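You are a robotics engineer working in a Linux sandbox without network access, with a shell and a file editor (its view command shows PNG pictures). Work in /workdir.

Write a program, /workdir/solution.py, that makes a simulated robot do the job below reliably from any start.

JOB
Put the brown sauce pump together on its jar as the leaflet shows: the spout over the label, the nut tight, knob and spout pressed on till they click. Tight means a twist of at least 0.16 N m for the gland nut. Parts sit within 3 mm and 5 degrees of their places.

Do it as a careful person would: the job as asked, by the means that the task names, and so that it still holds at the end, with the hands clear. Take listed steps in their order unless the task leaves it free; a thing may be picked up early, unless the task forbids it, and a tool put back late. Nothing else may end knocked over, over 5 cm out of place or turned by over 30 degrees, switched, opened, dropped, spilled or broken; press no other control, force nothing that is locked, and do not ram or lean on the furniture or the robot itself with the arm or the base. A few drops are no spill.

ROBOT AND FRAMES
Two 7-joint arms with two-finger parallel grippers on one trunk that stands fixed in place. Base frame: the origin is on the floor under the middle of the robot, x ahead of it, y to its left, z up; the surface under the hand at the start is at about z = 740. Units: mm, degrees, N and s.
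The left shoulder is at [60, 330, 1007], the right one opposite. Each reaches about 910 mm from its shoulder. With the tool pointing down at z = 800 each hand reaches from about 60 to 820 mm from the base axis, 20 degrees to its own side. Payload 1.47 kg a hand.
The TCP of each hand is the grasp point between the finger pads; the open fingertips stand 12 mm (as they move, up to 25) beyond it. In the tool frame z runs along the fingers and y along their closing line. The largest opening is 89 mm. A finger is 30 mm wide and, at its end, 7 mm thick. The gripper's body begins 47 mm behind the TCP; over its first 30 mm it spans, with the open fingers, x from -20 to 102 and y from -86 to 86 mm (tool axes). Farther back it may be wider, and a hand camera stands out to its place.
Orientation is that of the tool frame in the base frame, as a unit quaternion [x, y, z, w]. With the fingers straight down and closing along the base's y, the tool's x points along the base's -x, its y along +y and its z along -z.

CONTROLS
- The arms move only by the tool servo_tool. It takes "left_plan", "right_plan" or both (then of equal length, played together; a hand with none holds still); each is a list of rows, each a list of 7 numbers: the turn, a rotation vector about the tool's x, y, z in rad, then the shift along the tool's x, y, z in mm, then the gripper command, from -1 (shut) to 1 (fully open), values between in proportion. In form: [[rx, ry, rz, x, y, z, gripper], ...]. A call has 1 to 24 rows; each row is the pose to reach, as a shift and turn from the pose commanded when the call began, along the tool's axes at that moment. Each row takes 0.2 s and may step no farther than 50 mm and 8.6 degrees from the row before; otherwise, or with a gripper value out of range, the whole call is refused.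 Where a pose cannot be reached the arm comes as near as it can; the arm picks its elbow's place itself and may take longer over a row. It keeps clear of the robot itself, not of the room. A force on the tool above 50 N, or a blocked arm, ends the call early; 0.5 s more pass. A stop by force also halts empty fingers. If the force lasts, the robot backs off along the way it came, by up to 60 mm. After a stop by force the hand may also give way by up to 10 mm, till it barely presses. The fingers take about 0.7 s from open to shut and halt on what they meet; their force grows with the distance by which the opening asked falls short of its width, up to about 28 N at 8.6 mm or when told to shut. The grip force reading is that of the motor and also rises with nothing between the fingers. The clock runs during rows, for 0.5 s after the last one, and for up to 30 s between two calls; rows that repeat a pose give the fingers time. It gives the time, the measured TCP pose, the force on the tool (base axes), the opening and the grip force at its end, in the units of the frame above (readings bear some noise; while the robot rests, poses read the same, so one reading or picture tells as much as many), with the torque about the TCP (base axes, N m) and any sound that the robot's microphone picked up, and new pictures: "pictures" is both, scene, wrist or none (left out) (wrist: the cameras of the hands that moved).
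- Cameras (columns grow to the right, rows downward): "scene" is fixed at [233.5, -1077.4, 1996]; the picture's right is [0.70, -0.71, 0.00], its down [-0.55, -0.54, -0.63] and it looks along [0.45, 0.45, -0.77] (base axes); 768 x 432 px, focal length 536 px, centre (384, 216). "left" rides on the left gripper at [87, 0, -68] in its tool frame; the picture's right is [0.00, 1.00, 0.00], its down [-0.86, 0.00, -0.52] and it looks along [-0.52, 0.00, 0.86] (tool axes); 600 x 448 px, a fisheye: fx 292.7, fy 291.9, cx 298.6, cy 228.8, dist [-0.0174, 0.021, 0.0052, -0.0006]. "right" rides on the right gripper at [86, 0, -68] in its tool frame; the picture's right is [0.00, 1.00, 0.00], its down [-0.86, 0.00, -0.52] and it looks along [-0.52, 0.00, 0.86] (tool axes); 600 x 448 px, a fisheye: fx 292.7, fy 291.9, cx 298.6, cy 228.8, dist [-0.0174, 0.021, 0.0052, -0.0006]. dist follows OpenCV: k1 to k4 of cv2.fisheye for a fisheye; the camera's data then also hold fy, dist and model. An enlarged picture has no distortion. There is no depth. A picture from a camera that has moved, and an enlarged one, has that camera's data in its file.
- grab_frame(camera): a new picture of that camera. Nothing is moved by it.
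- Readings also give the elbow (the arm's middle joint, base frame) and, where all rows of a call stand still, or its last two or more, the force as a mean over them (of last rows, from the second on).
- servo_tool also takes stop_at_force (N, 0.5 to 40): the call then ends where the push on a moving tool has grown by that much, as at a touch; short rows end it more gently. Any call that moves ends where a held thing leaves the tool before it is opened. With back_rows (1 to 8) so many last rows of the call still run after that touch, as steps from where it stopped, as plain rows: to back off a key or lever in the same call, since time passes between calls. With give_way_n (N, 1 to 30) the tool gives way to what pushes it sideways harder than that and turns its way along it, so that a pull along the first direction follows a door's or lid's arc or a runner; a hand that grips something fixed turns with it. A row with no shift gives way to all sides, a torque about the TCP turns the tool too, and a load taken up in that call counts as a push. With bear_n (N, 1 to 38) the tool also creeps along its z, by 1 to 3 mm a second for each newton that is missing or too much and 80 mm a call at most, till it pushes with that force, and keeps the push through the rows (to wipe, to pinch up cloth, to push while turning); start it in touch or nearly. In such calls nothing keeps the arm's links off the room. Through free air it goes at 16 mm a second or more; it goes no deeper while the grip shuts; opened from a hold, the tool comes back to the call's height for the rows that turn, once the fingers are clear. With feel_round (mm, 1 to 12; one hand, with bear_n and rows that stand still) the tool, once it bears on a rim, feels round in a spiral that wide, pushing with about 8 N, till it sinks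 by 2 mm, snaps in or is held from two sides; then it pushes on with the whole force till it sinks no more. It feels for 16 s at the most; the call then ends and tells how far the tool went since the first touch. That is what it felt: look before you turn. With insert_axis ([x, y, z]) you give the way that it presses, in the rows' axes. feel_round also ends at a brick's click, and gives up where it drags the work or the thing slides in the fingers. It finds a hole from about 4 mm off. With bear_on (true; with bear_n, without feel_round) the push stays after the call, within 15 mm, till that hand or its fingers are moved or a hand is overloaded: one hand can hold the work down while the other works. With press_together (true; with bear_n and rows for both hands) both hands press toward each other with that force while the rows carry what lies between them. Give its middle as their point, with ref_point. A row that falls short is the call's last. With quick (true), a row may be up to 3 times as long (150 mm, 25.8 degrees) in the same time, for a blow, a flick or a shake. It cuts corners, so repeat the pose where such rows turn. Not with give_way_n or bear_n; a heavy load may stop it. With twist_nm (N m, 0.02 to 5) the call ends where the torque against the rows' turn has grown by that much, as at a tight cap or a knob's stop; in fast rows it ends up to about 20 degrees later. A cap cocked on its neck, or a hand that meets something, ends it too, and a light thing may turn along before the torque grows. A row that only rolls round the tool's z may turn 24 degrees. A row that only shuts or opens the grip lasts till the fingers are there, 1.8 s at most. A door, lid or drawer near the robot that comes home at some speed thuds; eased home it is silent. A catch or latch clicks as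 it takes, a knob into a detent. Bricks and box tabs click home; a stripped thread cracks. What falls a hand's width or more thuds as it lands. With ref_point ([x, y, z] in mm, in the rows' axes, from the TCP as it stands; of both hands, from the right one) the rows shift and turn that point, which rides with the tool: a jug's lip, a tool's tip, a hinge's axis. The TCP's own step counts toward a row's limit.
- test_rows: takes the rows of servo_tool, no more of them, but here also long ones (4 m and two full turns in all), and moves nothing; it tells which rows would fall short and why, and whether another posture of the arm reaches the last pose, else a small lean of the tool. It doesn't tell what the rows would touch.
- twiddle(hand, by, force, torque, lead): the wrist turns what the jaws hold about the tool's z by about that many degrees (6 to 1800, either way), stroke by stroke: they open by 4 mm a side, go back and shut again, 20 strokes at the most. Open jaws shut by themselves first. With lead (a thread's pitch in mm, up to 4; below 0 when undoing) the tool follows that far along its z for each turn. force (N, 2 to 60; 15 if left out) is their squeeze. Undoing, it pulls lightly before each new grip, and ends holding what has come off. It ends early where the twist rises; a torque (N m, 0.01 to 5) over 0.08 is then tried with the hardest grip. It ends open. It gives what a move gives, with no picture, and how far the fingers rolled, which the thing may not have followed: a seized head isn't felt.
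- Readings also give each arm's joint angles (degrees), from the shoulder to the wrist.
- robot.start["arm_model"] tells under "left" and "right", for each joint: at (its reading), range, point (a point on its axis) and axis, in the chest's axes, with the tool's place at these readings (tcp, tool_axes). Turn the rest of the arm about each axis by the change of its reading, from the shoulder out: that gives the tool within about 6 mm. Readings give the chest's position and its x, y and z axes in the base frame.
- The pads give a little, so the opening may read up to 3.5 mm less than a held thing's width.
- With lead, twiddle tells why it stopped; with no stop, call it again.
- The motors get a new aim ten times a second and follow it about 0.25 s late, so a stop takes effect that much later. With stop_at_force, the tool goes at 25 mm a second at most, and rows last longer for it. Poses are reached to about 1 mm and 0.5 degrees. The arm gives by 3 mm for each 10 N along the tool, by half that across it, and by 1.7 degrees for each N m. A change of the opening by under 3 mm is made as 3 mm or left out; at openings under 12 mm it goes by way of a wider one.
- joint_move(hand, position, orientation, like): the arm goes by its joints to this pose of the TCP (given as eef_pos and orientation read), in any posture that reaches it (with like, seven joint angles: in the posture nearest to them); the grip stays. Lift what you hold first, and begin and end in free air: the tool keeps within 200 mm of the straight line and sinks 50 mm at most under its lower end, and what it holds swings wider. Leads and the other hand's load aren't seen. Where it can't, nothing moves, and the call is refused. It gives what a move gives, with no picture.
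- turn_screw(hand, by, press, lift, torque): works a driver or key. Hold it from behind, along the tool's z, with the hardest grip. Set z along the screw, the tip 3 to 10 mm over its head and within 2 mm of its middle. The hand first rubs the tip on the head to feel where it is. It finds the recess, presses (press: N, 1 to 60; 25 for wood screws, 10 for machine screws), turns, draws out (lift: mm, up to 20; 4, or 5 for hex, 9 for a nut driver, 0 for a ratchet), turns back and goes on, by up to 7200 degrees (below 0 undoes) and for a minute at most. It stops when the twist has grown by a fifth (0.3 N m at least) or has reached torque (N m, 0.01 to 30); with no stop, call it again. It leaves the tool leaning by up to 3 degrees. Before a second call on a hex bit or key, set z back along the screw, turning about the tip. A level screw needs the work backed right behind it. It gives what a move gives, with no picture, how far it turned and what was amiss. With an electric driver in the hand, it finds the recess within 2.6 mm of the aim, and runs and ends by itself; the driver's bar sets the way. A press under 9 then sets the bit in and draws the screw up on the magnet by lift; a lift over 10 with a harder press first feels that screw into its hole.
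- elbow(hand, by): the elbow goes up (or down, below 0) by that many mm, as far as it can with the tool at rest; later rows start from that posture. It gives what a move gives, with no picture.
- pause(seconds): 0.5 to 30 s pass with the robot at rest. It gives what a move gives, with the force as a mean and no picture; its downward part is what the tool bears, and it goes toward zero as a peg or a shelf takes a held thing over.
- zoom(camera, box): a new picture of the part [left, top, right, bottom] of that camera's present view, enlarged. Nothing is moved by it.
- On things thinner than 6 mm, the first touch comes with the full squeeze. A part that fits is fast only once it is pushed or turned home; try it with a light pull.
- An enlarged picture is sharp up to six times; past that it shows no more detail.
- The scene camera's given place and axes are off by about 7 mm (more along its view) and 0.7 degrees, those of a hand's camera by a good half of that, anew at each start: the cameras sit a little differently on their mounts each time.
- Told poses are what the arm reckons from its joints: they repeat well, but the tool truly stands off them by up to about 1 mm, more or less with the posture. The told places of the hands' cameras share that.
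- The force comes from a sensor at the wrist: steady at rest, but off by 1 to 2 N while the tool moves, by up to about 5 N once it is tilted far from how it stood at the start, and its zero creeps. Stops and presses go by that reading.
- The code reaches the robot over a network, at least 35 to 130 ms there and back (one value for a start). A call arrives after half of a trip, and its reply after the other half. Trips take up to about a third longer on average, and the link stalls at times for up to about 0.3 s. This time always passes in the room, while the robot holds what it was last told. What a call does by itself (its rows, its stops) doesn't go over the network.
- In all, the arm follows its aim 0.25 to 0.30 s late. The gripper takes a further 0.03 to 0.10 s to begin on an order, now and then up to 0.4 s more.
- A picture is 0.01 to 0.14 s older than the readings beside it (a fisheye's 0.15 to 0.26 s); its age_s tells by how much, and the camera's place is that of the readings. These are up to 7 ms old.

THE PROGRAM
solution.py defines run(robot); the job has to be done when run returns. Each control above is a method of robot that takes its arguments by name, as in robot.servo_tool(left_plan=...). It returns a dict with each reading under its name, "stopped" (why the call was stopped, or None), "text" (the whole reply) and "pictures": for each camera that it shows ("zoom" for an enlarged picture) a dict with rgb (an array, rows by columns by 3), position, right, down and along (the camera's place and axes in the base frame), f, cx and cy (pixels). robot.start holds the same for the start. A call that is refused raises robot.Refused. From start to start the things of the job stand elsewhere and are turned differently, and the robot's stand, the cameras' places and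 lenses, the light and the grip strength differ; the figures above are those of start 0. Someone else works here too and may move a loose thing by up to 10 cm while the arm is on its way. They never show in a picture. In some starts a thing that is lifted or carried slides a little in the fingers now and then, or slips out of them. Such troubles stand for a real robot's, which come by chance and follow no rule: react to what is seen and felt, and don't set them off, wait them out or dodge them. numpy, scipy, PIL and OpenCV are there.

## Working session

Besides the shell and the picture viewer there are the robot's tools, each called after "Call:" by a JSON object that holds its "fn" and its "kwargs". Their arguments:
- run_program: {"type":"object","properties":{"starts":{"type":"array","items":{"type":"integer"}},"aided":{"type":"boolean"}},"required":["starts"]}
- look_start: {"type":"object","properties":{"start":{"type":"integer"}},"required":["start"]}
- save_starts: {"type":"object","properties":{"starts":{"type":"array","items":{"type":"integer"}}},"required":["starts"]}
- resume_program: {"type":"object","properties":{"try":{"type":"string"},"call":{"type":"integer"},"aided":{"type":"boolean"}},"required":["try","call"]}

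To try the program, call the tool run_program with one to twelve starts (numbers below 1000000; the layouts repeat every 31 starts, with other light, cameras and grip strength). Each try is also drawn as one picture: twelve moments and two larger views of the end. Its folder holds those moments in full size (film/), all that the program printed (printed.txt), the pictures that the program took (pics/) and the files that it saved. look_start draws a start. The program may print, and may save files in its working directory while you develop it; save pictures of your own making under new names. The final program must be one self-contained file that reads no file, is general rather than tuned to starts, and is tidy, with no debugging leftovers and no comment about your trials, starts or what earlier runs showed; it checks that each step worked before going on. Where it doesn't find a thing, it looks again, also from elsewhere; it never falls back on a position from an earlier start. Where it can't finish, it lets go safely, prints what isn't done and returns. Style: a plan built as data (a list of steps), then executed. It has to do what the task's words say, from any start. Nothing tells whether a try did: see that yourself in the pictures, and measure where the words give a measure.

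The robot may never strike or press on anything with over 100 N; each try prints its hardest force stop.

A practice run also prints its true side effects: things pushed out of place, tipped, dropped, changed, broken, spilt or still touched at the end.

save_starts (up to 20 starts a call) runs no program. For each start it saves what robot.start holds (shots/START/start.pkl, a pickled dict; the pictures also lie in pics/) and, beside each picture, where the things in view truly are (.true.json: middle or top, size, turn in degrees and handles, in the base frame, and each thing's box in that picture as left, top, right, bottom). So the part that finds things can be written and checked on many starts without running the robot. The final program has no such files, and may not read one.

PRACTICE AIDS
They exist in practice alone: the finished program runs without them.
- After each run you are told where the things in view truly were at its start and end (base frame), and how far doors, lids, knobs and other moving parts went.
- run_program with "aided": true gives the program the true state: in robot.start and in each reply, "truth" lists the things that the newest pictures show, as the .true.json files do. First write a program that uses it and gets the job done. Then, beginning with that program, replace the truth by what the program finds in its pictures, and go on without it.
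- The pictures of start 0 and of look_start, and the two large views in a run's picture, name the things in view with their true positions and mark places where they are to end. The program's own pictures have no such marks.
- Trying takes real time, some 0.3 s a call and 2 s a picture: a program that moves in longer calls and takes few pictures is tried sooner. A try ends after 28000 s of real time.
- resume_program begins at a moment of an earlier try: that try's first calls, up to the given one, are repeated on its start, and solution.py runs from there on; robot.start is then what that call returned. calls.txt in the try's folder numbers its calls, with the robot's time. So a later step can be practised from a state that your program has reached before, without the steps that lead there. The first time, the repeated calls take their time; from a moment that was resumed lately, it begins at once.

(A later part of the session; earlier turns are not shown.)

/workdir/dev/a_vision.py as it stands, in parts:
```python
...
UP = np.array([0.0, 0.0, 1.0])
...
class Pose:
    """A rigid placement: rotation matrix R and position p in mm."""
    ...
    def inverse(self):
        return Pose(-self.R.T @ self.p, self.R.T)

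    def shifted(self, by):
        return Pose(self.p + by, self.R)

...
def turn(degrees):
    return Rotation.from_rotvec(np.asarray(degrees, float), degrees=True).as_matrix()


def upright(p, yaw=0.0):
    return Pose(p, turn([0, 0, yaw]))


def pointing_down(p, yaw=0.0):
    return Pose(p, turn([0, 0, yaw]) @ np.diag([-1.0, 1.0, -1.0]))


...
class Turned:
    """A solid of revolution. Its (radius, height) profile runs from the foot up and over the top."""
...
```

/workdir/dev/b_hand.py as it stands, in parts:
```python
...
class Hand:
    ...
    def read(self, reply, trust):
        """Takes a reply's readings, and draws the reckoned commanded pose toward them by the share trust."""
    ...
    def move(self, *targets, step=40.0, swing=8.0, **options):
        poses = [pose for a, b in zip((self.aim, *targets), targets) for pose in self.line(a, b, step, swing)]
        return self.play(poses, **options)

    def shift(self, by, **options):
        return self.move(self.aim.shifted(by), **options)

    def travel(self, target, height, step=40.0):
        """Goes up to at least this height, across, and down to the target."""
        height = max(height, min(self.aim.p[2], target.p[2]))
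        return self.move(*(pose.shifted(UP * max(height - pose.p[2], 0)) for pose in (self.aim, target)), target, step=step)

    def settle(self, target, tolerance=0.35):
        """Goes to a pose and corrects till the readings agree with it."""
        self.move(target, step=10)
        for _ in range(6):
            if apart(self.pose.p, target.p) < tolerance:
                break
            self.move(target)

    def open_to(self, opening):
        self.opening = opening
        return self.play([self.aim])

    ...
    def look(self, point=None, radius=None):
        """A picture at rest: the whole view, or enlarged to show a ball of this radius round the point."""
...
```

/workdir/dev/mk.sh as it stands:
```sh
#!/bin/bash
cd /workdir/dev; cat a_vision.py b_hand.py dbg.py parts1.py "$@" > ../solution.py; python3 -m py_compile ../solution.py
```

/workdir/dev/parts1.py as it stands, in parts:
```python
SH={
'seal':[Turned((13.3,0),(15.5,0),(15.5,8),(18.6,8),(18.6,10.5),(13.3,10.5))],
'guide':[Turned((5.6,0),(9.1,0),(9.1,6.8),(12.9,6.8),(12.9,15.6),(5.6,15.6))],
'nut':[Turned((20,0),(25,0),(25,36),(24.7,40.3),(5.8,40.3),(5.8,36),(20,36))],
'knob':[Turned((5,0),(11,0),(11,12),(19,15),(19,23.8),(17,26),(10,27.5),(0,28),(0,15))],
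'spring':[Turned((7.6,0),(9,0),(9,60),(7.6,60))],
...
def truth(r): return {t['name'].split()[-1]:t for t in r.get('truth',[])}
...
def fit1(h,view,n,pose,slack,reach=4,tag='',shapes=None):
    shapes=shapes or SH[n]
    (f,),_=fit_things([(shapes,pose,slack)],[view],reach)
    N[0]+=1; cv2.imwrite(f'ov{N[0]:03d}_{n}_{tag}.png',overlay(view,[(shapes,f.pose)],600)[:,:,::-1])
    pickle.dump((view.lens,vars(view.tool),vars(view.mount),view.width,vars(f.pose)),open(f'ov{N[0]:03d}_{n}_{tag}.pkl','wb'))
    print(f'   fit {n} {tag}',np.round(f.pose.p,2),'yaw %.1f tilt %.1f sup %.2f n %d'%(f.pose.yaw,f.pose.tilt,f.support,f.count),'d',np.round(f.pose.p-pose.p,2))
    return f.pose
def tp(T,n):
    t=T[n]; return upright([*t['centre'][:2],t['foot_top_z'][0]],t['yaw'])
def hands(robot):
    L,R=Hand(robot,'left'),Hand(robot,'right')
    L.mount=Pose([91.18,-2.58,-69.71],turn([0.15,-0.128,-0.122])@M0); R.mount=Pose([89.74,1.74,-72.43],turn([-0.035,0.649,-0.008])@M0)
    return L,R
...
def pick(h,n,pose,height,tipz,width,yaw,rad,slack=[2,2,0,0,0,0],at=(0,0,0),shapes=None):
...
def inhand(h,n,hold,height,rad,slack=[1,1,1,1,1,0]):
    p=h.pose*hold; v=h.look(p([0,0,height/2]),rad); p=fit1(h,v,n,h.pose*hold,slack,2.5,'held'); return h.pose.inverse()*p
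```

Call:
{"fn": "run_program", "kwargs": {"starts": [0], "aided": true}}

```text
start 0: the program ran to its end; ended at 111 s after 83 calls; force stops 0; side effects: none; picture: runs/010_start0/film.png
truly, at the start (base frame, mm): brown sauce jar middle [571.0, 136.0, 787.0], turned 135.0 degrees; sauce pump lid middle [647.0, 371.0, 774.0], turned -92.0 degrees; barrel seal middle [467.0, -86.0, 765.0], turned -76.0 degrees; pump barrel middle [448.0, 404.0, 797.0], turned 165.0 degrees; valve ball middle [511.0, 345.0, 774.0], turned -92.0 degrees; pump spring middle [594.0, -183.0, 790.0], turned -76.0 degrees; pump plunger middle [682.0, -162.0, 795.0], turned -76.0 degrees; rod guide middle [484.0, -154.0, 768.0], turned -76.0 degrees; gland nut middle [545.0, -87.0, 780.0], turned -76.0 degrees; plunger knob middle [505.0, -219.0, 774.0], turned -76.0 degrees; pump spout middle [630.0, -61.0, 784.0], turned -76.0 degrees; blue peg board middle [581.0, -130.0, 761.0], turned -76.0 degrees; blue drying board middle [602.0, 392.0, 754.0], turned -92.0 degrees
truly, at the end (base frame, mm): brown sauce jar middle [490.0, 166.0, 787.0], turned 118.0 degrees; sauce pump lid middle [491.0, 165.0, 841.0], turned 118.0 degrees; barrel seal middle [471.0, 154.0, 852.0], turned -75.0 degrees; pump barrel middle [448.0, 404.0, 797.0], turned 165.0 degrees; valve ball middle [511.0, 345.0, 774.0], turned -92.0 degrees; pump spring middle [594.0, -183.0, 790.0], turned -76.0 degrees; pump plunger middle [682.0, -162.0, 795.0], turned -76.0 degrees; rod guide middle [484.0, -154.0, 768.0], turned -76.0 degrees; gland nut middle [545.0, -87.0, 780.0], turned -76.0 degrees; plunger knob middle [505.0, -219.0, 774.0], turned -76.0 degrees; pump spout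 middle [630.0, -61.0, 784.0], turned -76.0 degrees; blue drying board middle [602.0, 392.0, 754.0], turned -92.0 degrees; blue peg board middle [581.0, -130.0, 761.0], turned -76.0 degrees; sauce pump leaflet middle [891.0, 83.0, 873.0], turned -81.0 degrees
e commanded pose now lies on the row's line, as far along as the tool got"]
goal [471.9340804  154.07930393 864.53291116]
   fit lid  [491.75 164.88 827.32] yaw 118.0 tilt 0.3 sup 0.70 n 523 d [ 0.49 -0.18  0.32]
   TRUE jar {'centre': [490.0, 166.0, 787.0], 'size': [105.0, 135.0, 95.0], 'yaw': 118.0, 'tilt': 0, 'foot_top_z': [740.0, 835.0]}
   TRUE lid {'centre': [491.0, 165.0, 841.0], 'size': [109.0, 139.0, 28.0], 'yaw': 118.0, 'tilt': 0, 'foot_top_z': [827.0, 855.0]}
   fit seal  [467.95 -86.84 760.  ] yaw -76.0 tilt 0.0 sup 1.00 n 202 d [ 0.95 -0.84  0.  ]
[84] seal: p [468.2 -86.3 792.3] F [0.1 0.5 1.7] T [ 0.   -0.01  0.01] w 16.4 27.8 | None []
   fit lid R [491.6  164.27 827.32] yaw 118.1 tilt 0.3 sup 0.72 n 440 d [-0.15 -0.6   0.  ]
[98] over: p [472.5 153.6 889.9] F [-0.1  0.3 -0.2] T [-0.06 -0.01  0.01] w 16.4 27.7 | None []
   TRUE seal {'centre': [471.0, 154.0, 863.0], 'size': [37.0, 37.0, 11.0], 'yaw': -75.0, 'tilt': 0, 'foot_top_z': [857.0, 869.0]}
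[101] seal down: p [472.3 154.1 881.4] F [0.3 0.2 0.3] T [-0.05  0.04  0.  ] w 16.4 27.9 | None []
goal [472.49932276 154.32646149 879.6187027 ]
   TRUE seal {'centre': [471.0, 155.0, 854.0], 'size': [37.0, 37.0, 11.0], 'yaw': -75.0, 'tilt': 0, 'foot_top_z': [849.0, 860.0]}
[103] open: p [472.7 154.1 883.6] F [-0.8 -0.8  2.9] T [-0.1  -0.01  0.  ] w 22.0 0.7 | None []
   TRUE seal {'centre': [472.0, 155.0, 853.0], 'size': [37.0, 37.0, 11.0], 'yaw': -75.0, 'tilt': 0, 'foot_top_z': [847.0, 858.0]}
[104] open: p [473.  154.8 883.3] F [0.3 1.2 2.8] T [-0.13  0.04 -0.01] w 28.1 0.1 | None []
   TRUE seal {'centre': [472.0, 155.0, 853.0], 'size': [37.0, 37.0, 11.0], 'yaw': -75.0, 'tilt': 0, 'foot_top_z': [847.0, 858.0]}
[106] open: p [472.4 154.2 882.4] F [0.7 0.9 2.5] T [-0.12  0.03  0.  ] w 34.0 0.1 | None []
   TRUE seal {'centre': [471.0, 154.0, 853.0], 'size': [37.0, 37.0, 11.0], 'yaw': -75.0, 'tilt': 0, 'foot_top_z': [847.0, 858.0]}
[107] open: p [472.5 154.1 881.1] F [0.4 0.  0.2] T [-0.02  0.06  0.  ] w 44.8 0.1 | None []
   TRUE seal {'centre': [471.0, 154.0, 852.0], 'size': [37.0, 37.0, 11.0], 'yaw': -75.0, 'tilt': 0, 'foot_top_z': [847.0, 858.0]}
   fit seal  [471.88 153.94 847.45] yaw -0.0 tilt 0.9 sup 0.98 n 209 d [-0.37  0.15  0.13]
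   TRUE seal {'centre': [471.0, 154.0, 852.0], 'size': [37.0, 37.0, 11.0], 'yaw': -75.0, 'tilt': 0, 'foot_top_z': [847.0, 858.0]}
   TRUE lid {'centre': [491.0, 165.0, 841.0], 'size': [109.0, 139.0, 28.0], 'yaw': 118.0, 'tilt': 0, 'foot_top_z': [827.0, 855.0]}
```

```bash
cd /workdir; head -20 runs/010_start0/printed.txt | cut -c1-400; head -30 runs/010_start0/calls.txt | cut -c1-200
```

```text
   fit jar  [571.02 136.58 740.  ] yaw 135.3 tilt 0.0 sup 0.59 n 296 d [0.02 0.58 0.  ]
[26] jar: p [404.5  82.6 846.3] F [-0.1  0.2  0. ] T [-0.03 -0.01  0.01] w 0.0 22.8 | None []
   fit lid pick [647.   371.36 760.  ] yaw -91.9 tilt 0.0 sup 0.78 n 480 d [0.   0.36 0.  ]
[42] grip lid: p [669.1 370.5 798.3] F [-0.5  0.   0.1] T [ 0.01 -0.14  0.  ] w 40.0 28.2 | None []
[45] lifted: p [668.2 370.8 958.9] F [-0.1  0.5 -2.1] T [-0.08 -0.07  0.  ] w 40.0 28.2 | None []
   fit lid held [646.52 370.58 921.47] yaw -91.8 tilt 0.5 sup 0.53 n 464 d [-0.   -0.88  0.69]
   TRUE jar {'centre': [490.0, 166.0, 787.0], 'size': [105.0, 135.0, 95.0], 'yaw': 118.0, 'tilt': 0, 'foot_top_z': [740.0, 835.0]}
   fit jar  [491.25 165.05 740.  ] yaw 118.0 tilt 0.0 sup 0.63 n 326 d [ 1.25 -0.95  0.  ]
[59] over: p [472.2 153.9 874.9] F [ 0.2  0.3 -1.7] T [-0.08  0.06  0.  ] w 40.0 27.9 | None []
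[61] lid down: p [472.  154.3 865. ] F [-0.2  0.6 -1.2] T [-0.11  0.02  0.  ] w 40.0 28.0 | stopped in row 7 (left hand): the force on the tool changed by as much as was asked; the commanded pose now lies on the row's line, as far along as the tool got ["stopped in row 7 (left hand): the force on the tool changed by as much as was asked; the commanded pose now lies on the row's line, as far along 
goal [471.9340804  154.07930393 864.53291116]
   fit lid  [491.75 164.88 827.32] yaw 118.0 tilt 0.3 sup 0.70 n 523 d [ 0.49 -0.18  0.32]
   TRUE jar {'centre': [490.0, 166.0, 787.0], 'size': [105.0, 135.0, 95.0], 'yaw': 118.0, 'tilt': 0, 'foot_top_z': [740.0, 835.0]}
   TRUE lid {'centre': [491.0, 165.0, 841.0], 'size': [109.0, 139.0, 28.0], 'yaw': 118.0, 'tilt': 0, 'foot_top_z': [827.0, 855.0]}
   fit seal  [467.95 -86.84 760.  ] yaw -76.0 tilt 0.0 sup 1.00 n 202 d [ 0.95 -0.84  0.  ]
[84] seal: p [468.2 -86.3 792.3] F [0.1 0.5 1.7] T [ 0.   -0.01  0.01] w 16.4 27.8 | None []
   fit lid R [491.6  164.27 827.32] yaw 118.1 tilt 0.3 sup 0.72 n 440 d [-0.15 -0.6   0.  ]
[98] over: p [472.5 153.6 889.9] F [-0.1  0.3 -0.2] T [-0.06 -0.01  0.01] w 16.4 27.7 | None []
   TRUE seal {'centre': [471.0, 154.0, 863.0], 'size': [37.0, 37.0, 11.0], 'yaw': -75.0, 'tilt': 0, 'foot_top_z': [857.0, 869.0]}
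[101] seal down: p [472.3 154.1 881.4] F [0.3 0.2 0.3] T [-0.05  0.04  0.  ] w 16.4 27.9 | None []
1 2.2 s servo_tool
2 5.0 s servo_tool
3 6.2 s pause
4 6.2 s zoom
5 11.6 s servo_tool
6 13.2 s servo_tool
7 14.2 s servo_tool
8 15.8 s servo_tool
9 18.5 s servo_tool
10 24.0 s servo_tool
11 26.3 s servo_tool
12 27.9 s servo_tool
13 29.1 s servo_tool
14 30.4 s servo_tool
15 35.0 s servo_tool
16 36.1 s pause
17 36.2 s zoom
18 37.5 s servo_tool
19 38.5 s servo_tool
20 39.4 s servo_tool
21 40.2 s servo_tool
22 41.8 s servo_tool
23 43.4 s servo_tool
24 44.8 s servo_tool
25 45.9 s pause
26 46.0 s grab_frame
27 48.9 s servo_tool
28 49.0 s grab_frame
29 50.2 s pause
30 50.3 s grab_frame
```

```bash
cd /workdir; cat > dev/r1.py <<'EOF'
import json,glob,numpy as np
exec(open('dev/a_vision.py').read())
def reach(p,side): return 76+np.sqrt(645**2-(p[2]+247-1007)**2)-np.hypot(p[0]-60,p[1]-330*side)
for s in range(20):
    T={}
    for f in glob.glob(f'shots/{s}/pics/*.true.json'):
        d=json.load(open(f)); d=d if isinstance(d,list) else d.get('things',d)
        for t in d: T[t['name']]=t
    g=lambda k:[t for n,t in T.items() if n.endswith(k)]
    o=f'{s:2d} '
    for k,z in(('jar',835),('lid',800),('ball',800),('barrel',870),('seal',792),('spring',830),('plunger',858),('guide',790),('nut',805),('knob',796),('spout',835)):
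        t=g(k)
        if not t: o+=f'{k} ?  '; continue
        c=np.array([*t[0]['centre'][:2],z])
        if k=='spout': c[:2]+=(turn([0,0,t[0]['yaw']])@[0,26,0])[:2]
        o+=f"{k} {reach(c,1):4.0f}/{reach(c,-1):4.0f} "
    print(o)
EOF
python3 dev/r1.py
```

```text
 0 jar  170/  25 lid  131/-195 ball  269/ -92 barrel  317/-119 seal  138/ 246 spring  -23/ 163 plunger  -80/  69 guide   77/ 261 nut   80/ 177 knob   13/ 261 spout    8/  61 
 1 jar  204/  28 lid  170/-164 ball  303/-109 barrel  300/-187 seal  170/ 191 spring    8/ 135 plunger  -58/  42 guide  116/ 219 nut  104/ 130 knob   58/ 232 spout   17/  18 
 2 jar   96/ -31 lid  106/-184 ball  241/ -76 barrel  245/-211 seal   75/ 214 spring  -88/ 142 plunger -154/  49 guide   22/ 235 nut    8/ 149 knob  -36/ 241 spout  -78/  34 
 3 jar   57/ -20 lid   75/-203 ball  209/ -91 barrel  304/ -83 seal   99/ 206 spring  -61/ 156 plunger -134/  65 guide   52/ 237 nut   27/ 147 knob   -2/ 254 spout  -67/  37 
 4 jar   -1/  25 lid   67/-134 ball  193/ -16 barrel  394/   4 seal   52/ 228 spring -111/ 150 plunger -175/  56 guide   -2/ 245 nut  -14/ 160 knob  -59/ 247 spout  -98/  45 
 5 jar    4/  74 lid   44/-106 ball  134/  32 barrel  262/ -17 seal  -22/ 203 spring -185/ 100 plunger -245/   7 guide  -79/ 207 nut  -85/ 129 knob -140/ 196 spout -162/  12 
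 6 jar  183/  43 lid  158/-136 ball  295/ -41 barrel  382/ -87 seal  154/ 207 spring   -7/ 167 plunger  -79/  77 guide  106/ 242 nut   83/ 152 knob   52/ 264 spout  -12/  44 
 7 jar   79/ -81 lid   73/-239 ball  209/-130 barrel  183/-300 seal  132/ 162 spring  -27/ 124 plunger -102/  35 guide   88/ 198 nut   58/ 108 knob   37/ 221 spout  -40/   0 
 8 jar  122/  58 lid  125/-169 ball  259/ -60 barrel  371/  11 seal  109/ 277 spring  -52/ 188 plunger -106/  94 guide   47/ 289 nut   53/ 207 knob  -17/ 286 spout  -17/  90 
 9 jar  -16/ -16 lid   18/-173 ball  145/ -51 barrel  220/-125 seal   -5/ 194 spring -168/ 112 plunger -236/  18 guide  -56/ 209 nut  -75/ 125 knob -112/ 210 spout -164/   9 
10 jar   29/ -66 lid   25/-239 ball  159/-123 barrel  333/  -6 seal   54/ 121 spring  -94/  98 plunger -178/  12 guide   24/ 163 nut  -24/  71 knob  -16/ 193 spout -131/ -32 
11 jar   69/  17 lid  126/-125 ball  256/ -14 barrel  376/ -60 seal   99/ 260 spring  -64/ 184 plunger -124/  90 guide   41/ 279 nut   36/ 193 knob  -20/ 282 spout  -42/  79 
12 jar   96/ -28 lid   73/-239 ball  209/-130 barrel  267/-112 seal  132/ 179 spring  -28/ 142 plunger -103/  53 guide   87/ 216 nut   58/ 126 knob   35/ 239 spout  -40/  18 
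13 jar  123/  61 lid  128/-172 ball  262/ -64 barrel  312/-130 seal   94/ 253 spring  -69/ 171 plunger -129/  77 guide   34/ 269 nut   32/ 185 knob  -27/ 269 spout  -45/  68 
14 jar  158/ -51 lid  116/-245 ball  254/-143 barrel  364/-108 seal  210/ 149 spring   68/ 178 plunger  -18/ 105 guide  185/ 207 nut  131/ 121 knob  151/ 257 spout   19/  38 
15 jar   31/  -0 lid   60/-204 ball  176/ -73 barrel  224/-176 seal    6/ 159 spring -155/  87 plunger -227/  -6 guide  -41/ 180 nut  -65/  94 knob  -94/ 186 spout -159/ -21 
16 jar  149/   2 lid  123/-207 ball  259/-101 barrel  387/ -63 seal  170/ 207 spring    9/ 167 plunger  -61/  77 guide  121/ 243 nut  100/ 153 knob   65/ 265 spout    8/  44 
17 jar  144/ -27 lid   73/-239 ball  209/-130 barrel  382/ -69 seal   91/ 148 spring  -68/  99 plunger -143/   8 guide   47/ 180 nut   18/  89 knob   -3/ 198 spout  -79/ -20 
18 jar  107/   1 lid  125/-169 ball  259/ -60 barrel  392/ -13 seal  145/ 231 spring  -18/ 180 plunger  -85/  88 guide   92/ 262 nut   76/ 172 knob   34/ 278 spout  -12/  62 
19 jar   77/   9 lid   23/-205 ball  154/ -86 barrel  238/ -44 seal   24/ 179 spring -139/  95 plunger -205/   2 guide  -28/ 193 nut  -43/ 110 knob  -86/ 194 spout -129/  -6 
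```

```bash
cd /workdir; cat > dev/p2.py <<'EOF'
def extra(r): return [l[:230] for l in r['text'].split('\n') if not l.startswith(('left_','right_','time','chest','stopped in row')) and 'joints allow' not in l and not l.startswith('picture')]
def show(h,tag): print(f"[{h.reply['time']:.0f}] {tag}: p",np.round(h.pose.p,1),'F',h.force,'T',h.torque,'w',h.width,h.squeeze,'|',(h.reply['stopped'] or '')[:90],extra(h.reply))
def tr(robot,*names):
    T=truth(robot.grab_frame(camera='scene'))
    for n in names:
        t=T.get(n); print('   TRUE',n,[v for k,v in t.items() if k not in('name','box','handles','size')] if t else None)
    return T
def over(h,n,hold,lid,at,yaw,zfoot,look=True):
    """goal for the tool such that the part's foot is at lid(at)+zfoot"""
    part=pointing_down([0,0,0],yaw)*hold
    return upright(lid(at)+UP*zfoot,part.yaw)*hold.inverse()
def lidlook(h,lid,yaw,height,shapes,side=35):
    neck=lid([0,22,28])
    h.travel(pointing_down(neck+UP*height,yaw)*Pose([-side,0,0]),max(960,neck[2]+height))
    return fit1(h,h.look(neck,60),'lid',lid,[2,2,0,0,0,1],2.2,tag=h.name,shapes=shapes)
def moved(shapes,by): 
    out=[]
    for s in shapes: out.append(Turned(*s.profile,at=s.at+by))
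    return out
LID2=SH['lid']+moved(SH['seal'],[0,22,20])
LID3=LID2+moved(SH['barrel'],[0,22,30.5-101])
EOF
cat > dev/e8.py <<'EOF'
def run(robot):
    L,R=hands(robot); T=truth(robot.start)
    R.travel(pointing_down([400,-330,1000],-30),1000)
    jar=tp(T,'jar'); L.opening=30
    L.travel(pointing_down(jar.p+UP*230,45)*Pose([-20,0,0]),960)
    jar=fit1(L,L.look(jar.p+UP*90,100),'jar',jar,[2,2,0,0,0,1],2.2)
    g=pointing_down(jar([50,0,90]),225)
    L.move(g.shifted(UP*60)); L.move(g,step=15); L.open_to(0); hold=L.pose.inverse()*jar
    L.move((upright([380,100,741],135)*hold.inverse()),step=15); show(L,'jar'); tr(robot,'jar')
    L.move((upright([380,40,741],-120)*hold.inverse()),step=15,swing=5); show(L,'jar'); tr(robot,'jar')
    L.open_to(30); L.shift(UP*100)
    lid=tp(T,'lid')
    hold=pick(L,'lid',lid,28,14,40,lid.yaw+180,90,[2,2,0,0,0,1],at=(0,22,0))
    v=L.look(); p=fit1(L,v,'lid',L.pose*hold,[1,1,1,1,1,1],2.5,'held'); hold=L.pose.inverse()*p
    L.travel(pointing_down([402,170,960],90),960)
    jar=tp(tr(robot,'jar'),'jar')
    jar=fit1(L,L.look(),'jar',jar,[3,3,0,0,0,2],2.2)
    goal=jar*Pose([0,0,87])*hold.inverse()
    L.move(goal.shifted(UP*60)); L.settle(goal.shifted(UP*11))
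    L.move(goal.shifted(-UP*3),step=2,stop_at_force=6); show(L,'lid down'); print('goal',goal.p)
    L.open_to(56); L.shift(UP*100)
    lid=fit1(L,L.look(jar.p+UP*100,100),'lid',jar*Pose([0,0,87]),[2,2,1,1,1,1],2.2)
    tr(robot,'jar','lid')
    L.travel(pointing_down([400,330,1000],30),1000)
    seal=tp(T,'seal'); R.opening=54
    R.travel(pointing_down(seal.p+UP*85,-30)*Pose([-20,0,0]),960)
    seal=fit1(R,R.look(seal.p+UP*5,35),'seal',seal,[2,2,0,0,0,0])
    g=pointing_down([*seal.p[:2],792],-30); R.move(g.shifted(UP*30)); R.settle(g); R.open_to(0); show(R,'seal'); hold=R.pose.inverse()*seal
    R.shift(UP*40,step=10)
    lid=lidlook(R,lid,-30,70,SH['lid'])
    goal=over(R,'seal',hold,lid,[0,22,28],-30,-8)
    R.move(goal.shifted(UP*25)); R.settle(goal.shifted(UP*10))
    R.move(goal.shifted(UP*2),step=1,stop_at_force=3); show(R,'seal down'); print('goal',goal.p)
    R.open_to(45); R.shift(UP*50); tr(robot,'seal')
    R.travel(pointing_down([400,-330,1000],-30),1000)
    # barrel
    hold=pick(L,'barrel',tp(T,'barrel'),115,105,25,30,70)
    L.move(Pose([*L.aim.p[:2],1010],L.aim.R))
    hold=inhand(L,'barrel',hold,115,70)
    lid=lidlook(L,lid,30,160,LID2,-35)
    goal=over(L,'barrel',hold,lid,[0,22,30.5],30,-101)
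    L.move(goal.shifted(UP*115)); L.settle(goal.shifted(UP*104)); L.look(lid([0,22,30]),30); 
    L.move(goal.shifted(UP*90),step=2,stop_at_force=3); show(L,'barrel in')
    L.move(goal.shifted(-UP*3),step=5,stop_at_force=6); show(L,'barrel down'); print('goal',goal.p)
    L.open_to(42); L.shift(UP*50); tr(robot,'barrel','seal')
    # ball
    hold=pick(L,'ball',tp(T,'ball'),14,3.5,14,30,25)
    hold=inhand(L,'ball',hold,14,20,[1,1,1,0,0,0])
    lid=lidlook(L,lid,30,80,LID3)
    goal=over(L,'ball',hold,lid,[0,22,44.5],30,-2.5)
    L.move(goal.shifted(UP*15)); L.settle(goal.shifted(UP*5)); L.move(goal,step=1,stop_at_force=3); show(L,'ball down'); print('goal',goal.p); L.look(lid([0,22,45]),25)
    L.open_to(24); show(L,'ball released'); L.shift(UP*50); tr(robot,'ball')
    L.travel(pointing_down([400,330,1000],30),1000)
    # spring
    hold=pick(R,'spring',tp(T,'spring'),60,40,18,-30,45)
    hold=inhand(R,'spring',hold,60,45)
    lid=lidlook(R,lid,-30,110,LID3)
    goal=over(R,'spring',hold,lid,[0,22,44.5],-30,-38)
    R.move(goal.shifted(UP*50)); R.settle(goal.shifted(UP*41)); R.look(lid([0,22,45]),25); R.move(goal,step=2,stop_at_force=3); show(R,'spring down'); print('goal',goal.p)
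    R.open_to(28); show(R,'spring released'); R.shift(UP*50); tr(robot,'spring','ball')
    # plunger
    hold=pick(R,'plunger',tp(T,'plunger'),99,78,10,-10,60,[2,2,0,2,2,0])
    R.move(Pose([*R.aim.p[:2],1000],R.aim.R))
    hold=inhand(R,'plunger',hold,99,60)
    lid=lidlook(R,lid,-30,150,LID3)
    goal=over(R,'plunger',hold,lid,[0,22,44.5],-30,-60)
    R.move(goal.shifted(UP*72)); R.settle(goal.shifted(UP*63)); R.look(lid([0,22,45]),25); R.move(goal,step=2,stop_at_force=3); show(R,'plunger down'); print('goal',goal.p)
    R.open_to(24); show(R,'plunger released'); R.shift(UP*50); tr(robot,'plunger','spring','ball')
    R.look(lid([0,22,70]),60)
EOF
dev/mk.sh p2.py e8.py
```

```text
(no output)
```

Call:
{"fn": "run_program", "kwargs": {"starts": [0], "aided": true}}

```text
start 0: the program ran to its end; ended at 224 s after 185 calls; force stops 0; side effects: none; picture: runs/011_start0/film.png
truly, at the start (base frame, mm): brown sauce jar middle [571.0, 136.0, 787.0], turned 135.0 degrees; sauce pump lid middle [647.0, 371.0, 774.0], turned -92.0 degrees; barrel seal middle [467.0, -86.0, 765.0], turned -76.0 degrees; pump barrel middle [448.0, 404.0, 797.0], turned 165.0 degrees; valve ball middle [511.0, 345.0, 774.0], turned -92.0 degrees; pump spring middle [594.0, -183.0, 790.0], turned -76.0 degrees; pump plunger middle [682.0, -162.0, 795.0], turned -76.0 degrees; rod guide middle [484.0, -154.0, 768.0], turned -76.0 degrees; gland nut middle [545.0, -87.0, 780.0], turned -76.0 degrees; plunger knob middle [505.0, -219.0, 774.0], turned -76.0 degrees; pump spout middle [630.0, -61.0, 784.0], turned -76.0 degrees; blue peg board middle [581.0, -130.0, 761.0], turned -76.0 degrees; blue drying board middle [602.0, 392.0, 754.0], turned -92.0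 degrees
truly, at the end (base frame, mm): brown sauce jar middle [379.0, 40.0, 787.0], turned -120.0 degrees; sauce pump lid middle [381.0, 41.0, 841.0], turned -120.0 degrees; barrel seal middle [400.0, 30.0, 852.0], turned -76.0 degrees; pump barrel middle [399.0, 30.0, 815.0], turned 164.0 degrees; pump plunger middle [400.0, 30.0, 873.0], turned -97.0 degrees; rod guide middle [484.0, -154.0, 768.0], turned -76.0 degrees; gland nut middle [545.0, -87.0, 780.0], turned -76.0 degrees; plunger knob middle [505.0, -219.0, 774.0], turned -76.0 degrees; pump spout middle [630.0, -61.0, 784.0], turned -76.0 degrees; blue drying board middle [602.0, 392.0, 754.0], turned -92.0 degrees; blue peg board middle [581.0, -130.0, 761.0], turned -76.0 degrees
 27.9 |  []
   fit ball held [511.09 346.4  931.25] yaw -91.9 tilt 0.0 sup 0.93 n 28 d [0.48 0.71 0.35]
   fit lid left [381.37  40.81 827.16] yaw -120.0 tilt 0.4 sup 0.76 n 606 d [0.09 0.31 0.  ]
[156] ball down: p [399.5  29.3 898.8] F [-0.4  0.4  0.1] T [-0.06 -0.07  0.  ] w 14.0 27.9 |  []
goal [399.78023781  29.56046671 898.23740021]
[159] ball released: p [399.6  29.2 899. ] F [-0.2  0.3  0.3] T [-0.04 -0.04  0.01] w 23.6 0.0 |  ['heard: thud']
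   TRUE ball [[399.0, 30.0, 770.0], -82.0, 51, [758.0, 781.0]]
   fit spring pick [ 594.16 -183.47  760.  ] yaw -76.0 tilt 0.0 sup 0.91 n 163 d [ 0.16 -0.47  0.  ]
[171] grip spring: p [ 594.1 -183.2  825.6] F [ 0.   0.2 -0.3] T [-0.03  0.01  0.  ] w 18.0 28.0 |  []
[174] lifted: p [ 594.  -182.9  959.1] F [ 0.1  0.6 -0.4] T [-0.1  0.   0. ] w 18.0 27.7 |  []
   fit spring held [ 595.82 -184.27  893.63] yaw -76.0 tilt 1.9 sup 0.93 n 147 d [ 1.87 -0.9  -0.17]
   fit lid right [380.62  40.92 827.16] yaw -120.2 tilt 0.4 sup 0.75 n 544 d [-0.75  0.11  0.  ]
[183] spring down: p [399.7  30.4 938.7] F [0.  0.2 0.4] T [-0.05  0.    0.01] w 18.0 27.9 | stopped in row 3 (right hand): the force on the tool changed by as much as was asked; the  []
goal [399.35013962  30.02255178 899.59206248]
[184] spring released: p [399.7  30.4 938.7] F [0.  0.3 0.1] T [-0.06  0.    0.01] w 28.1 0.1 |  []
   TRUE spring [[404.0, 26.0, 895.0], -83.0, 15, [863.0, 927.0]]
   TRUE ball [[399.0, 30.0, 770.0], -82.0, 51, [758.0, 781.0]]
   fit plunger pick [ 680.35 -161.42  746.  ] yaw -76.0 tilt 0.9 sup 0.82 n 206 d [-1.65  0.58  0.  ]
[199] grip plunger: p [ 680.3 -161.7  849.3] F [0.6 0.3 0.1] T [-0.05  0.07  0.  ] w 10.0 27.4 |  []
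[202] lifted: p [ 680.  -161.7  959.4] F [ 0.3  0.6 -1.4] T [-0.11  0.03  0.01] w 10.0 28.1 |  []
   fit plunger held [ 680.55 -161.7   896.95] yaw -76.0 tilt 1.1 sup 0.85 n 162 d [0.5  0.02 0.45]
   fit lid right [379.78  41.36 827.16] yaw -120.2 tilt 0.4 sup 0.75 n 547 d [-0.84  0.44  0.  ]
[221] plunger down: p [397.   32.2 927.3] F [0.1 0.2 0. ] T [-0.02  0.02  0.  ] w 10.0 28.0 | stopped in row 4 (right hand): the force on the tool changed by as much as was asked; the  []
goal [396.52843986  31.73864138 914.61247416]
[222] plunger released: p [396.8  31.8 927.2] F [0.1 0.3 0.1] T [-0.07  0.02  0.01] w 23.6 0.0 |  []
   TRUE plunger [[400.0, 30.0, 873.0], -97.0, 0, [824.0, 923.0]]
   TRUE spring [[399.0, 30.0, 794.0], -78.0, 0, [764.0, 824.0]]
   TRUE ball [[399.0, 30.0, 770.0], -82.0, 51, [758.0, 781.0]]
```

```bash
cd /workdir; cut -c1-260 runs/011_start0/printed.txt; tail -3 runs/011_start0/calls.txt
```

```text
   fit jar  [571.02 136.58 740.  ] yaw 135.3 tilt 0.0 sup 0.59 n 296 d [0.02 0.58 0.  ]
[18] jar: p [344.7 136.5 830.2] F [ 3.   1.8 -0.7] T [-0.12 -0.06  0.33] w 5.2 26.8 |  []
   TRUE jar [[380.0, 101.0, 788.0], 136.0, 0, [740.0, 835.0]]
[30] jar: p [354.3  -3.  830.6] F [-0.5  2.8 -0.9] T [-0.14 -0.29  0.23] w 5.2 26.8 |  []
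   TRUE jar [[379.0, 41.0, 788.0], -120.0, 0, [740.0, 835.0]]
   fit lid pick [647.16 371.3  760.  ] yaw -91.8 tilt 0.0 sup 0.79 n 480 d [0.16 0.3  0.  ]
[48] grip lid: p [669.6 370.8 798.9] F [0.5 0.7 3. ] T [-0.05  0.19  0.03] w 40.0 27.7 |  []
[50] lifted: p [669.3 370.7 958.9] F [ 0.5  0.3 -2.8] T [-0.05  0.01  0.01] w 40.0 27.6 |  []
   fit lid held [647.58 370.26 921.64] yaw -92.0 tilt 0.4 sup 0.62 n 464 d [ 0.32 -1.03  0.54]
   TRUE jar [[379.0, 40.0, 787.0], -120.0, 0, [740.0, 835.0]]
   fit jar  [379.49  40.49 740.  ] yaw -120.1 tilt 0.0 sup 0.91 n 171 d [0.49 0.49 0.  ]
[66] lid down: p [400.   30.3 866.2] F [-0.2  0.2 -1.7] T [-0.04 -0.08  0.01] w 40.0 28.2 | stopped in row 8 (left hand): the force on the tool changed by as much as was asked; the c []
goal [399.42749905  30.35657211 865.22451176]
   fit lid  [381.6   40.9  827.16] yaw -120.0 tilt 0.4 sup 0.70 n 522 d [2.11 0.41 0.16]
   TRUE jar [[379.0, 40.0, 787.0], -120.0, 0, [740.0, 835.0]]
   TRUE lid [[380.0, 41.0, 841.0], -120.0, 0, [827.0, 855.0]]
   fit seal  [467.9 -86.6 760. ] yaw -76.0 tilt 0.0 sup 1.00 n 201 d [ 0.9 -0.6  0. ]
[82] seal: p [467.7 -86.7 791.9] F [0.1 0.1 0.6] T [-0.08  0.06  0.  ] w 16.4 28.3 |  []
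   fit lid right [380.86  40.42 827.16] yaw -119.8 tilt 0.4 sup 0.70 n 370 d [-0.73 -0.48  0.  ]
[98] seal down: p [399.1  30.  881.8] F [ 0.4 -0.1 -0.2] T [-0.02  0.02  0.01] w 16.4 27.3 |  []
goal [399.66008101  29.54434449 879.18815126]
   TRUE seal [[399.0, 30.0, 852.0], -75.0, 0, [847.0, 858.0]]
   fit barrel pick [447.7  404.23 740.  ] yaw 165.0 tilt 0.0 sup 0.74 n 342 d [-0.3   0.23  0.  ]
[114] grip barrel: p [447.9 404.1 870. ] F [-0.5  0.3  0.3] T [-0.08 -0.1   0.01] w 24.8 27.7 |  []
[116] lifted: p [446.6 403.6 959.8] F [-0.1  0.1 -1.4] T [-0.01 -0.02  0.  ] w 24.8 27.9 |  []
   fit barrel held [446.71 403.58 881.31] yaw 165.0 tilt 0.4 sup 0.87 n 300 d [-0.32 -0.2   1.31]
   fit lid left [381.28  40.5  827.16] yaw -120.0 tilt 0.4 sup 0.41 n 493 d [0.42 0.08 0.  ]
[132] barrel in: p [401.5  29.5 987.3] F [-0.3  0.8  0. ] T [-0.05  0.01  0.01] w 24.8 27.3 | stopped in row 3 (left hand): the force on the tool changed by as much as was asked; the c []
[133] barrel down: p [401.4  29.7 986.9] F [-0.3  0.1 -0.9] T [-0.01 -0.05  0.01] w 24.8 27.7 | stopped in row 2 (left hand): the force on the tool changed by as much as was asked; the c []
goal [401.37969713  30.17524013 885.47139694]
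   TRUE barrel [[399.0, 30.0, 815.0], 164.0, 0, [758.0, 873.0]]
   TRUE seal [[400.0, 30.0, 852.0], -76.0, 0, [847.0, 858.0]]
   fit ball pick [510.52 345.08 767.  ] yaw -92.0 tilt 0.0 sup 0.91 n 32 d [-0.48  0.08  0.  ]
[144] grip ball: p [510.5 345.3 796.3] F [0.1 0.4 0.2] T [-0.06  0.    0.01] w 14.0 27.4 |  []
[147] lifted: p [510.7 345.9 960.5] F [0.  0.4 0.4] T [-0.04 -0.01 -0.01] w 14.0 27.9 |  []
   fit ball held [511.09 346.4  931.25] yaw -91.9 tilt 0.0 sup 0.93 n 28 d [0.48 0.71 0.35]
   fit lid left [381.37  40.81 827.16] yaw -120.0 tilt 0.4 sup 0.76 n 606 d [0.09 0.31 0.  ]
[156] ball down: p [399.5  29.3 898.8] F [-0.4  0.4  0.1] T [-0.06 -0.07  0.  ] w 14.0 27.9 |  []
goal [399.78023781  29.56046671 898.23740021]
[159] ball released: p [399.6  29.2 899. ] F [-0.2  0.3  0.3] T [-0.04 -0.04  0.01] w 23.6 0.0 |  ['heard: thud']
   TRUE ball [[399.0, 30.0, 770.0], -82.0, 51, [758.0, 781.0]]
   fit spring pick [ 594.16 -183.47  760.  ] yaw -76.0 tilt 0.0 sup 0.91 n 163 d [ 0.16 -0.47  0.  ]
[171] grip spring: p [ 594.1 -183.2  825.6] F [ 0.   0.2 -0.3] T [-0.03  0.01  0.  ] w 18.0 28.0 |  []
[174] lifted: p [ 594.  -182.9  959.1] F [ 0.1  0.6 -0.4] T [-0.1  0.   0. ] w 18.0 27.7 |  []
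   fit spring held [ 595.82 -184.27  893.63] yaw -76.0 tilt 1.9 sup 0.93 n 147 d [ 1.87 -0.9  -0.17]
   fit lid right [380.62  40.92 827.16] yaw -120.2 tilt 0.4 sup 0.75 n 544 d [-0.75  0.11  0.  ]
[183] spring down: p [399.7  30.4 938.7] F [0.  0.2 0.4] T [-0.05  0.    0.01] w 18.0 27.9 | stopped in row 3 (right hand): the force on the tool changed by as much as was asked; the  []
goal [399.35013962  30.02255178 899.59206248]
[184] spring released: p [399.7  30.4 938.7] F [0.  0.3 0.1] T [-0.06  0.    0.01] w 28.1 0.1 |  []
   TRUE spring [[404.0, 26.0, 895.0], -83.0, 15, [863.0, 927.0]]
   TRUE ball [[399.0, 30.0, 770.0], -82.0, 51, [758.0, 781.0]]
   fit plunger pick [ 680.35 -161.42  746.  ] yaw -76.0 tilt 0.9 sup 0.82 n 206 d [-1.65  0.58  0.  ]
[199] grip plunger: p [ 680.3 -161.7  849.3] F [0.6 0.3 0.1] T [-0.05  0.07  0.  ] w 10.0 27.4 |  []
[202] lifted: p [ 680.  -161.7  959.4] F [ 0.3  0.6 -1.4] T [-0.11  0.03  0.01] w 10.0 28.1 |  []
   fit plunger held [ 680.55 -161.7   896.95] yaw -76.0 tilt 1.1 sup 0.85 n 162 d [0.5  0.02 0.45]
   fit lid right [379.78  41.36 827.16] yaw -120.2 tilt 0.4 sup 0.75 n 547 d [-0.84  0.44  0.  ]
[221] plunger down: p [397.   32.2 927.3] F [0.1 0.2 0. ] T [-0.02  0.02  0.  ] w 10.0 28.0 | stopped in row 4 (right hand): the force on the tool changed by as much as was asked; the  []
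goal [396.52843986  31.73864138 914.61247416]
[222] plunger released: p [396.8  31.8 927.2] F [0.1 0.3 0.1] T [-0.07  0.02  0.01] w 23.6 0.0 |  []
   TRUE plunger [[400.0, 30.0, 873.0], -97.0, 0, [824.0, 923.0]]
   TRUE spring [[399.0, 30.0, 794.0], -78.0, 0, [764.0, 824.0]]
   TRUE ball [[399.0, 30.0, 770.0], -82.0, 51, [758.0, 781.0]]
183 223.0 s grab_frame
184 224.1 s pause
185 224.2 s zoom
```

```bash
cd /workdir; ls runs/011_start0/pics | grep -v json | tr '\n' ' '; ls runs/011_start0/*.png; cat dev/mont.py
```

```text
000_left.png 000_right.png 000_scene.png 005_zoom.png 012_scene.png 018_scene.png 024_zoom.png 040_left.png 043_scene.png 045_left.png 060_zoom.png 061_scene.png 066_zoom.png 074_zoom.png 089_scene.png 094_zoom.png 106_zoom.png 110_zoom.png 120_zoom.png 125_scene.png 128_zoom.png 137_zoom.png 141_zoom.png 146_zoom.png 150_scene.png 154_zoom.png 163_zoom.png 167_zoom.png 171_zoom.png 175_scene.png 178_zoom.png 194_zoom.png 198_zoom.png 205_zoom.png 211_scene.png 213_zoom.png runs/011_start0/film.png
runs/011_start0/ov001_jar_.png
runs/011_start0/ov002_lid_pick.png
runs/011_start0/ov003_lid_held.png
runs/011_start0/ov004_jar_.png
runs/011_start0/ov005_lid_.png
runs/011_start0/ov006_seal_.png
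runs/011_start0/ov007_lid_right.png
runs/011_start0/ov008_barrel_pick.png
runs/011_start0/ov009_barrel_held.png
runs/011_start0/ov010_lid_left.png
runs/011_start0/ov011_ball_pick.png
runs/011_start0/ov012_ball_held.png
runs/011_start0/ov013_lid_left.png
runs/011_start0/ov014_spring_pick.png
runs/011_start0/ov015_spring_held.png
runs/011_start0/ov016_lid_right.png
runs/011_start0/ov017_plunger_pick.png
runs/011_start0/ov018_plunger_held.png
runs/011_start0/ov019_lid_right.png
import sys,glob
from PIL import Image, ImageDraw
# usage: mont.py out cols width files...
out,cols,w=sys.argv[1],int(sys.argv[2]),int(sys.argv[3]); fs=sys.argv[4:]
ims=[Image.open(f).convert('RGB') for f in fs]
h=max(int(i.height*w/i.width) for i in ims)
rows=(len(ims)+cols-1)//cols
M=Image.new('RGB',(cols*w,rows*h))
for k,(i,f) in enumerate(zip(ims,fs)):
    i=i.resize((w,int(i.height*w/i.width)),Image.LANCZOS); ImageDraw.Draw(i).text((3,3),f.split('/')[-1][:-4],fill=(255,0,255))
    M.paste(i,((k%cols)*w,(k//cols)*h))
M.save(out)
```

```bash
cd /workdir/runs/011_start0; python3 ../../dev/mont.py /tmp/m.png 4 380 ov009*.png pics/120_zoom.png pics/146_zoom.png ov015*.png pics/171_zoom.png ov018*.png pics/205_zoom.png pics/213_zoom.png
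```

```text
(no output)
```

View /tmp/m.png

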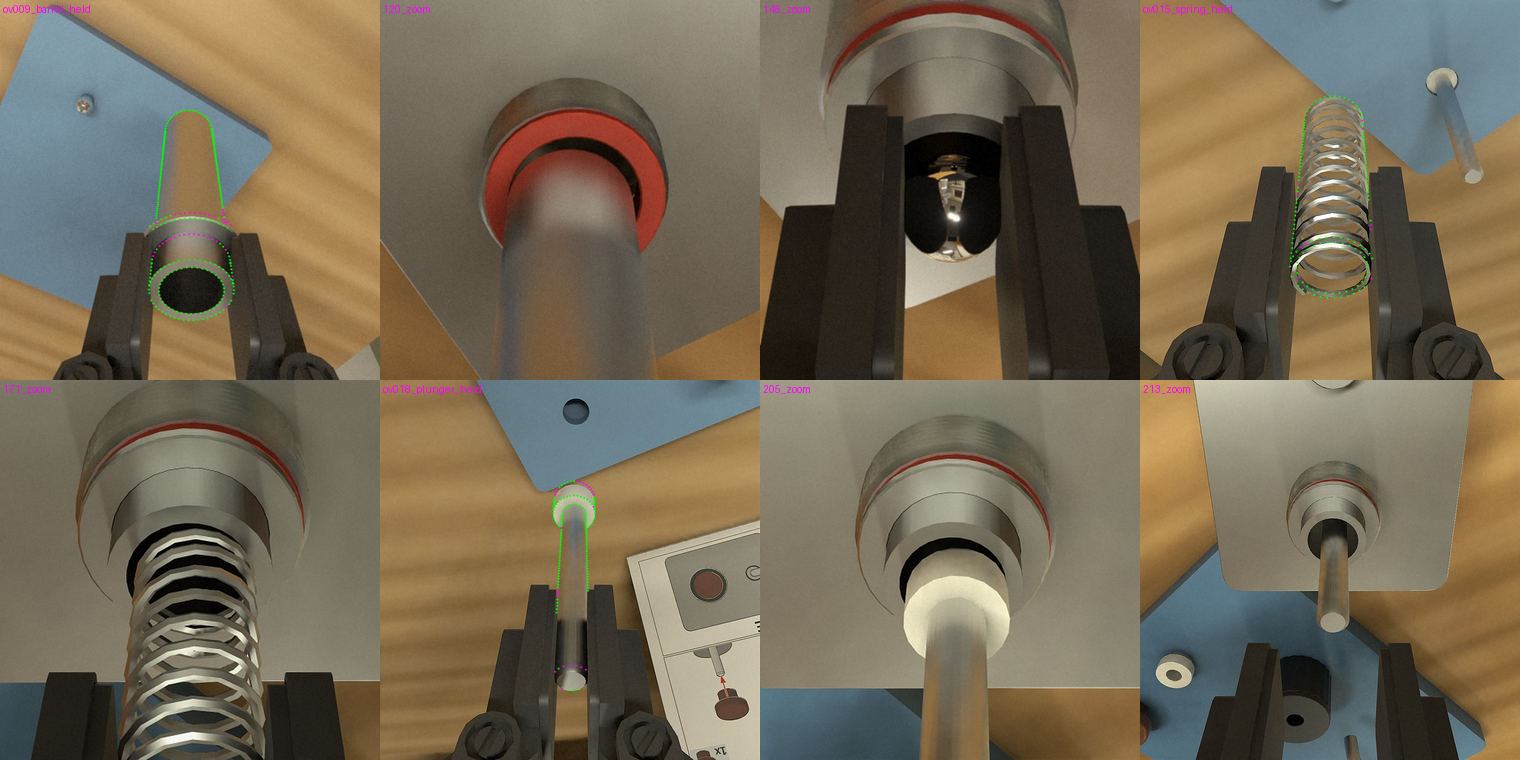

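```bash
cd /workdir; cat >> dev/p2.py <<'EOF'
_hands=hands
def hands(robot):
    st=robot.start
    if 'left' not in st.get('pictures',{}) or 'right' not in st.get('pictures',{}):
        st['pictures']={k:robot.grab_frame(camera=k)['pictures'][k] for k in('left','right')}
    return _hands(robot)
ROD=[Turned((0,0),(5,0),(5,50),(0,50))]
EOF
cat > dev/e9.py <<'EOF'
def run(robot):
    L,R=hands(robot); T=tr(robot,'lid'); lid=tp(T,'lid')
    def rodlook(lid,shapes,tag):
        lid=lidlook(R,lid,-30,120,shapes,20)
        v=R.look(lid([0,22,80]),45); rod=fit1(R,v,'rod',upright(lid([0,22,46])),[1,1,1.5,2,2,0],3,tag,ROD)
        print('   rod top',rod([0,0,50]),'neck',lid([0,22,28])); return lid,rod
    hold=pick(R,'guide',tp(T,'guide'),15.6,8,26,-30,30)
    hold=inhand(R,'guide',hold,15,25)
    lid,rod=rodlook(lid,LID3,'guide'); top=rod([0,0,50])
    goal=upright(top,(R.pose*hold).yaw)*hold.inverse()
    R.move(goal.shifted(UP*15)); R.settle(goal.shifted(UP*3)); R.look(top,25)
    R.move(goal.shifted(-UP*12),step=2,stop_at_force=3); show(R,'guide on'); print(goal.p); tr(robot,'plunger')
    goal=over(R,'guide',hold,lid,[0,22,45.5],-30,-6.8)
    R.move(goal.shifted(UP*10),step=5,stop_at_force=3); R.move(goal.shifted(-UP*1),step=2,stop_at_force=3); show(R,'guide down'); print(goal.p)
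    R.open_to(36); R.shift(UP*80); tr(robot,'guide','plunger')
    hold=pick(R,'nut',tp(T,'nut'),40.3,24,50,-30,45)
    hold=inhand(R,'nut',hold,40,40)
    R.travel(pointing_down(lid([0,22,175]),-30)*Pose([30,0,0]),1000); R.look()
    top=lid([0,22,96])
    goal=upright(top,(R.pose*hold).yaw)*hold.inverse()
    R.move(goal.shifted(UP*10)); R.move(goal.shifted(-UP*30),step=5,stop_at_force=3); R.look(top,40); show(R,'nut over')
    R.move(goal.shifted(-UP*85),step=3,stop_at_force=3); show(R,'nut down'); tr(robot,'nut','plunger')
    R.look(top,60)
EOF
dev/mk.sh p2.py e9.py
```

```text
(no output)
```

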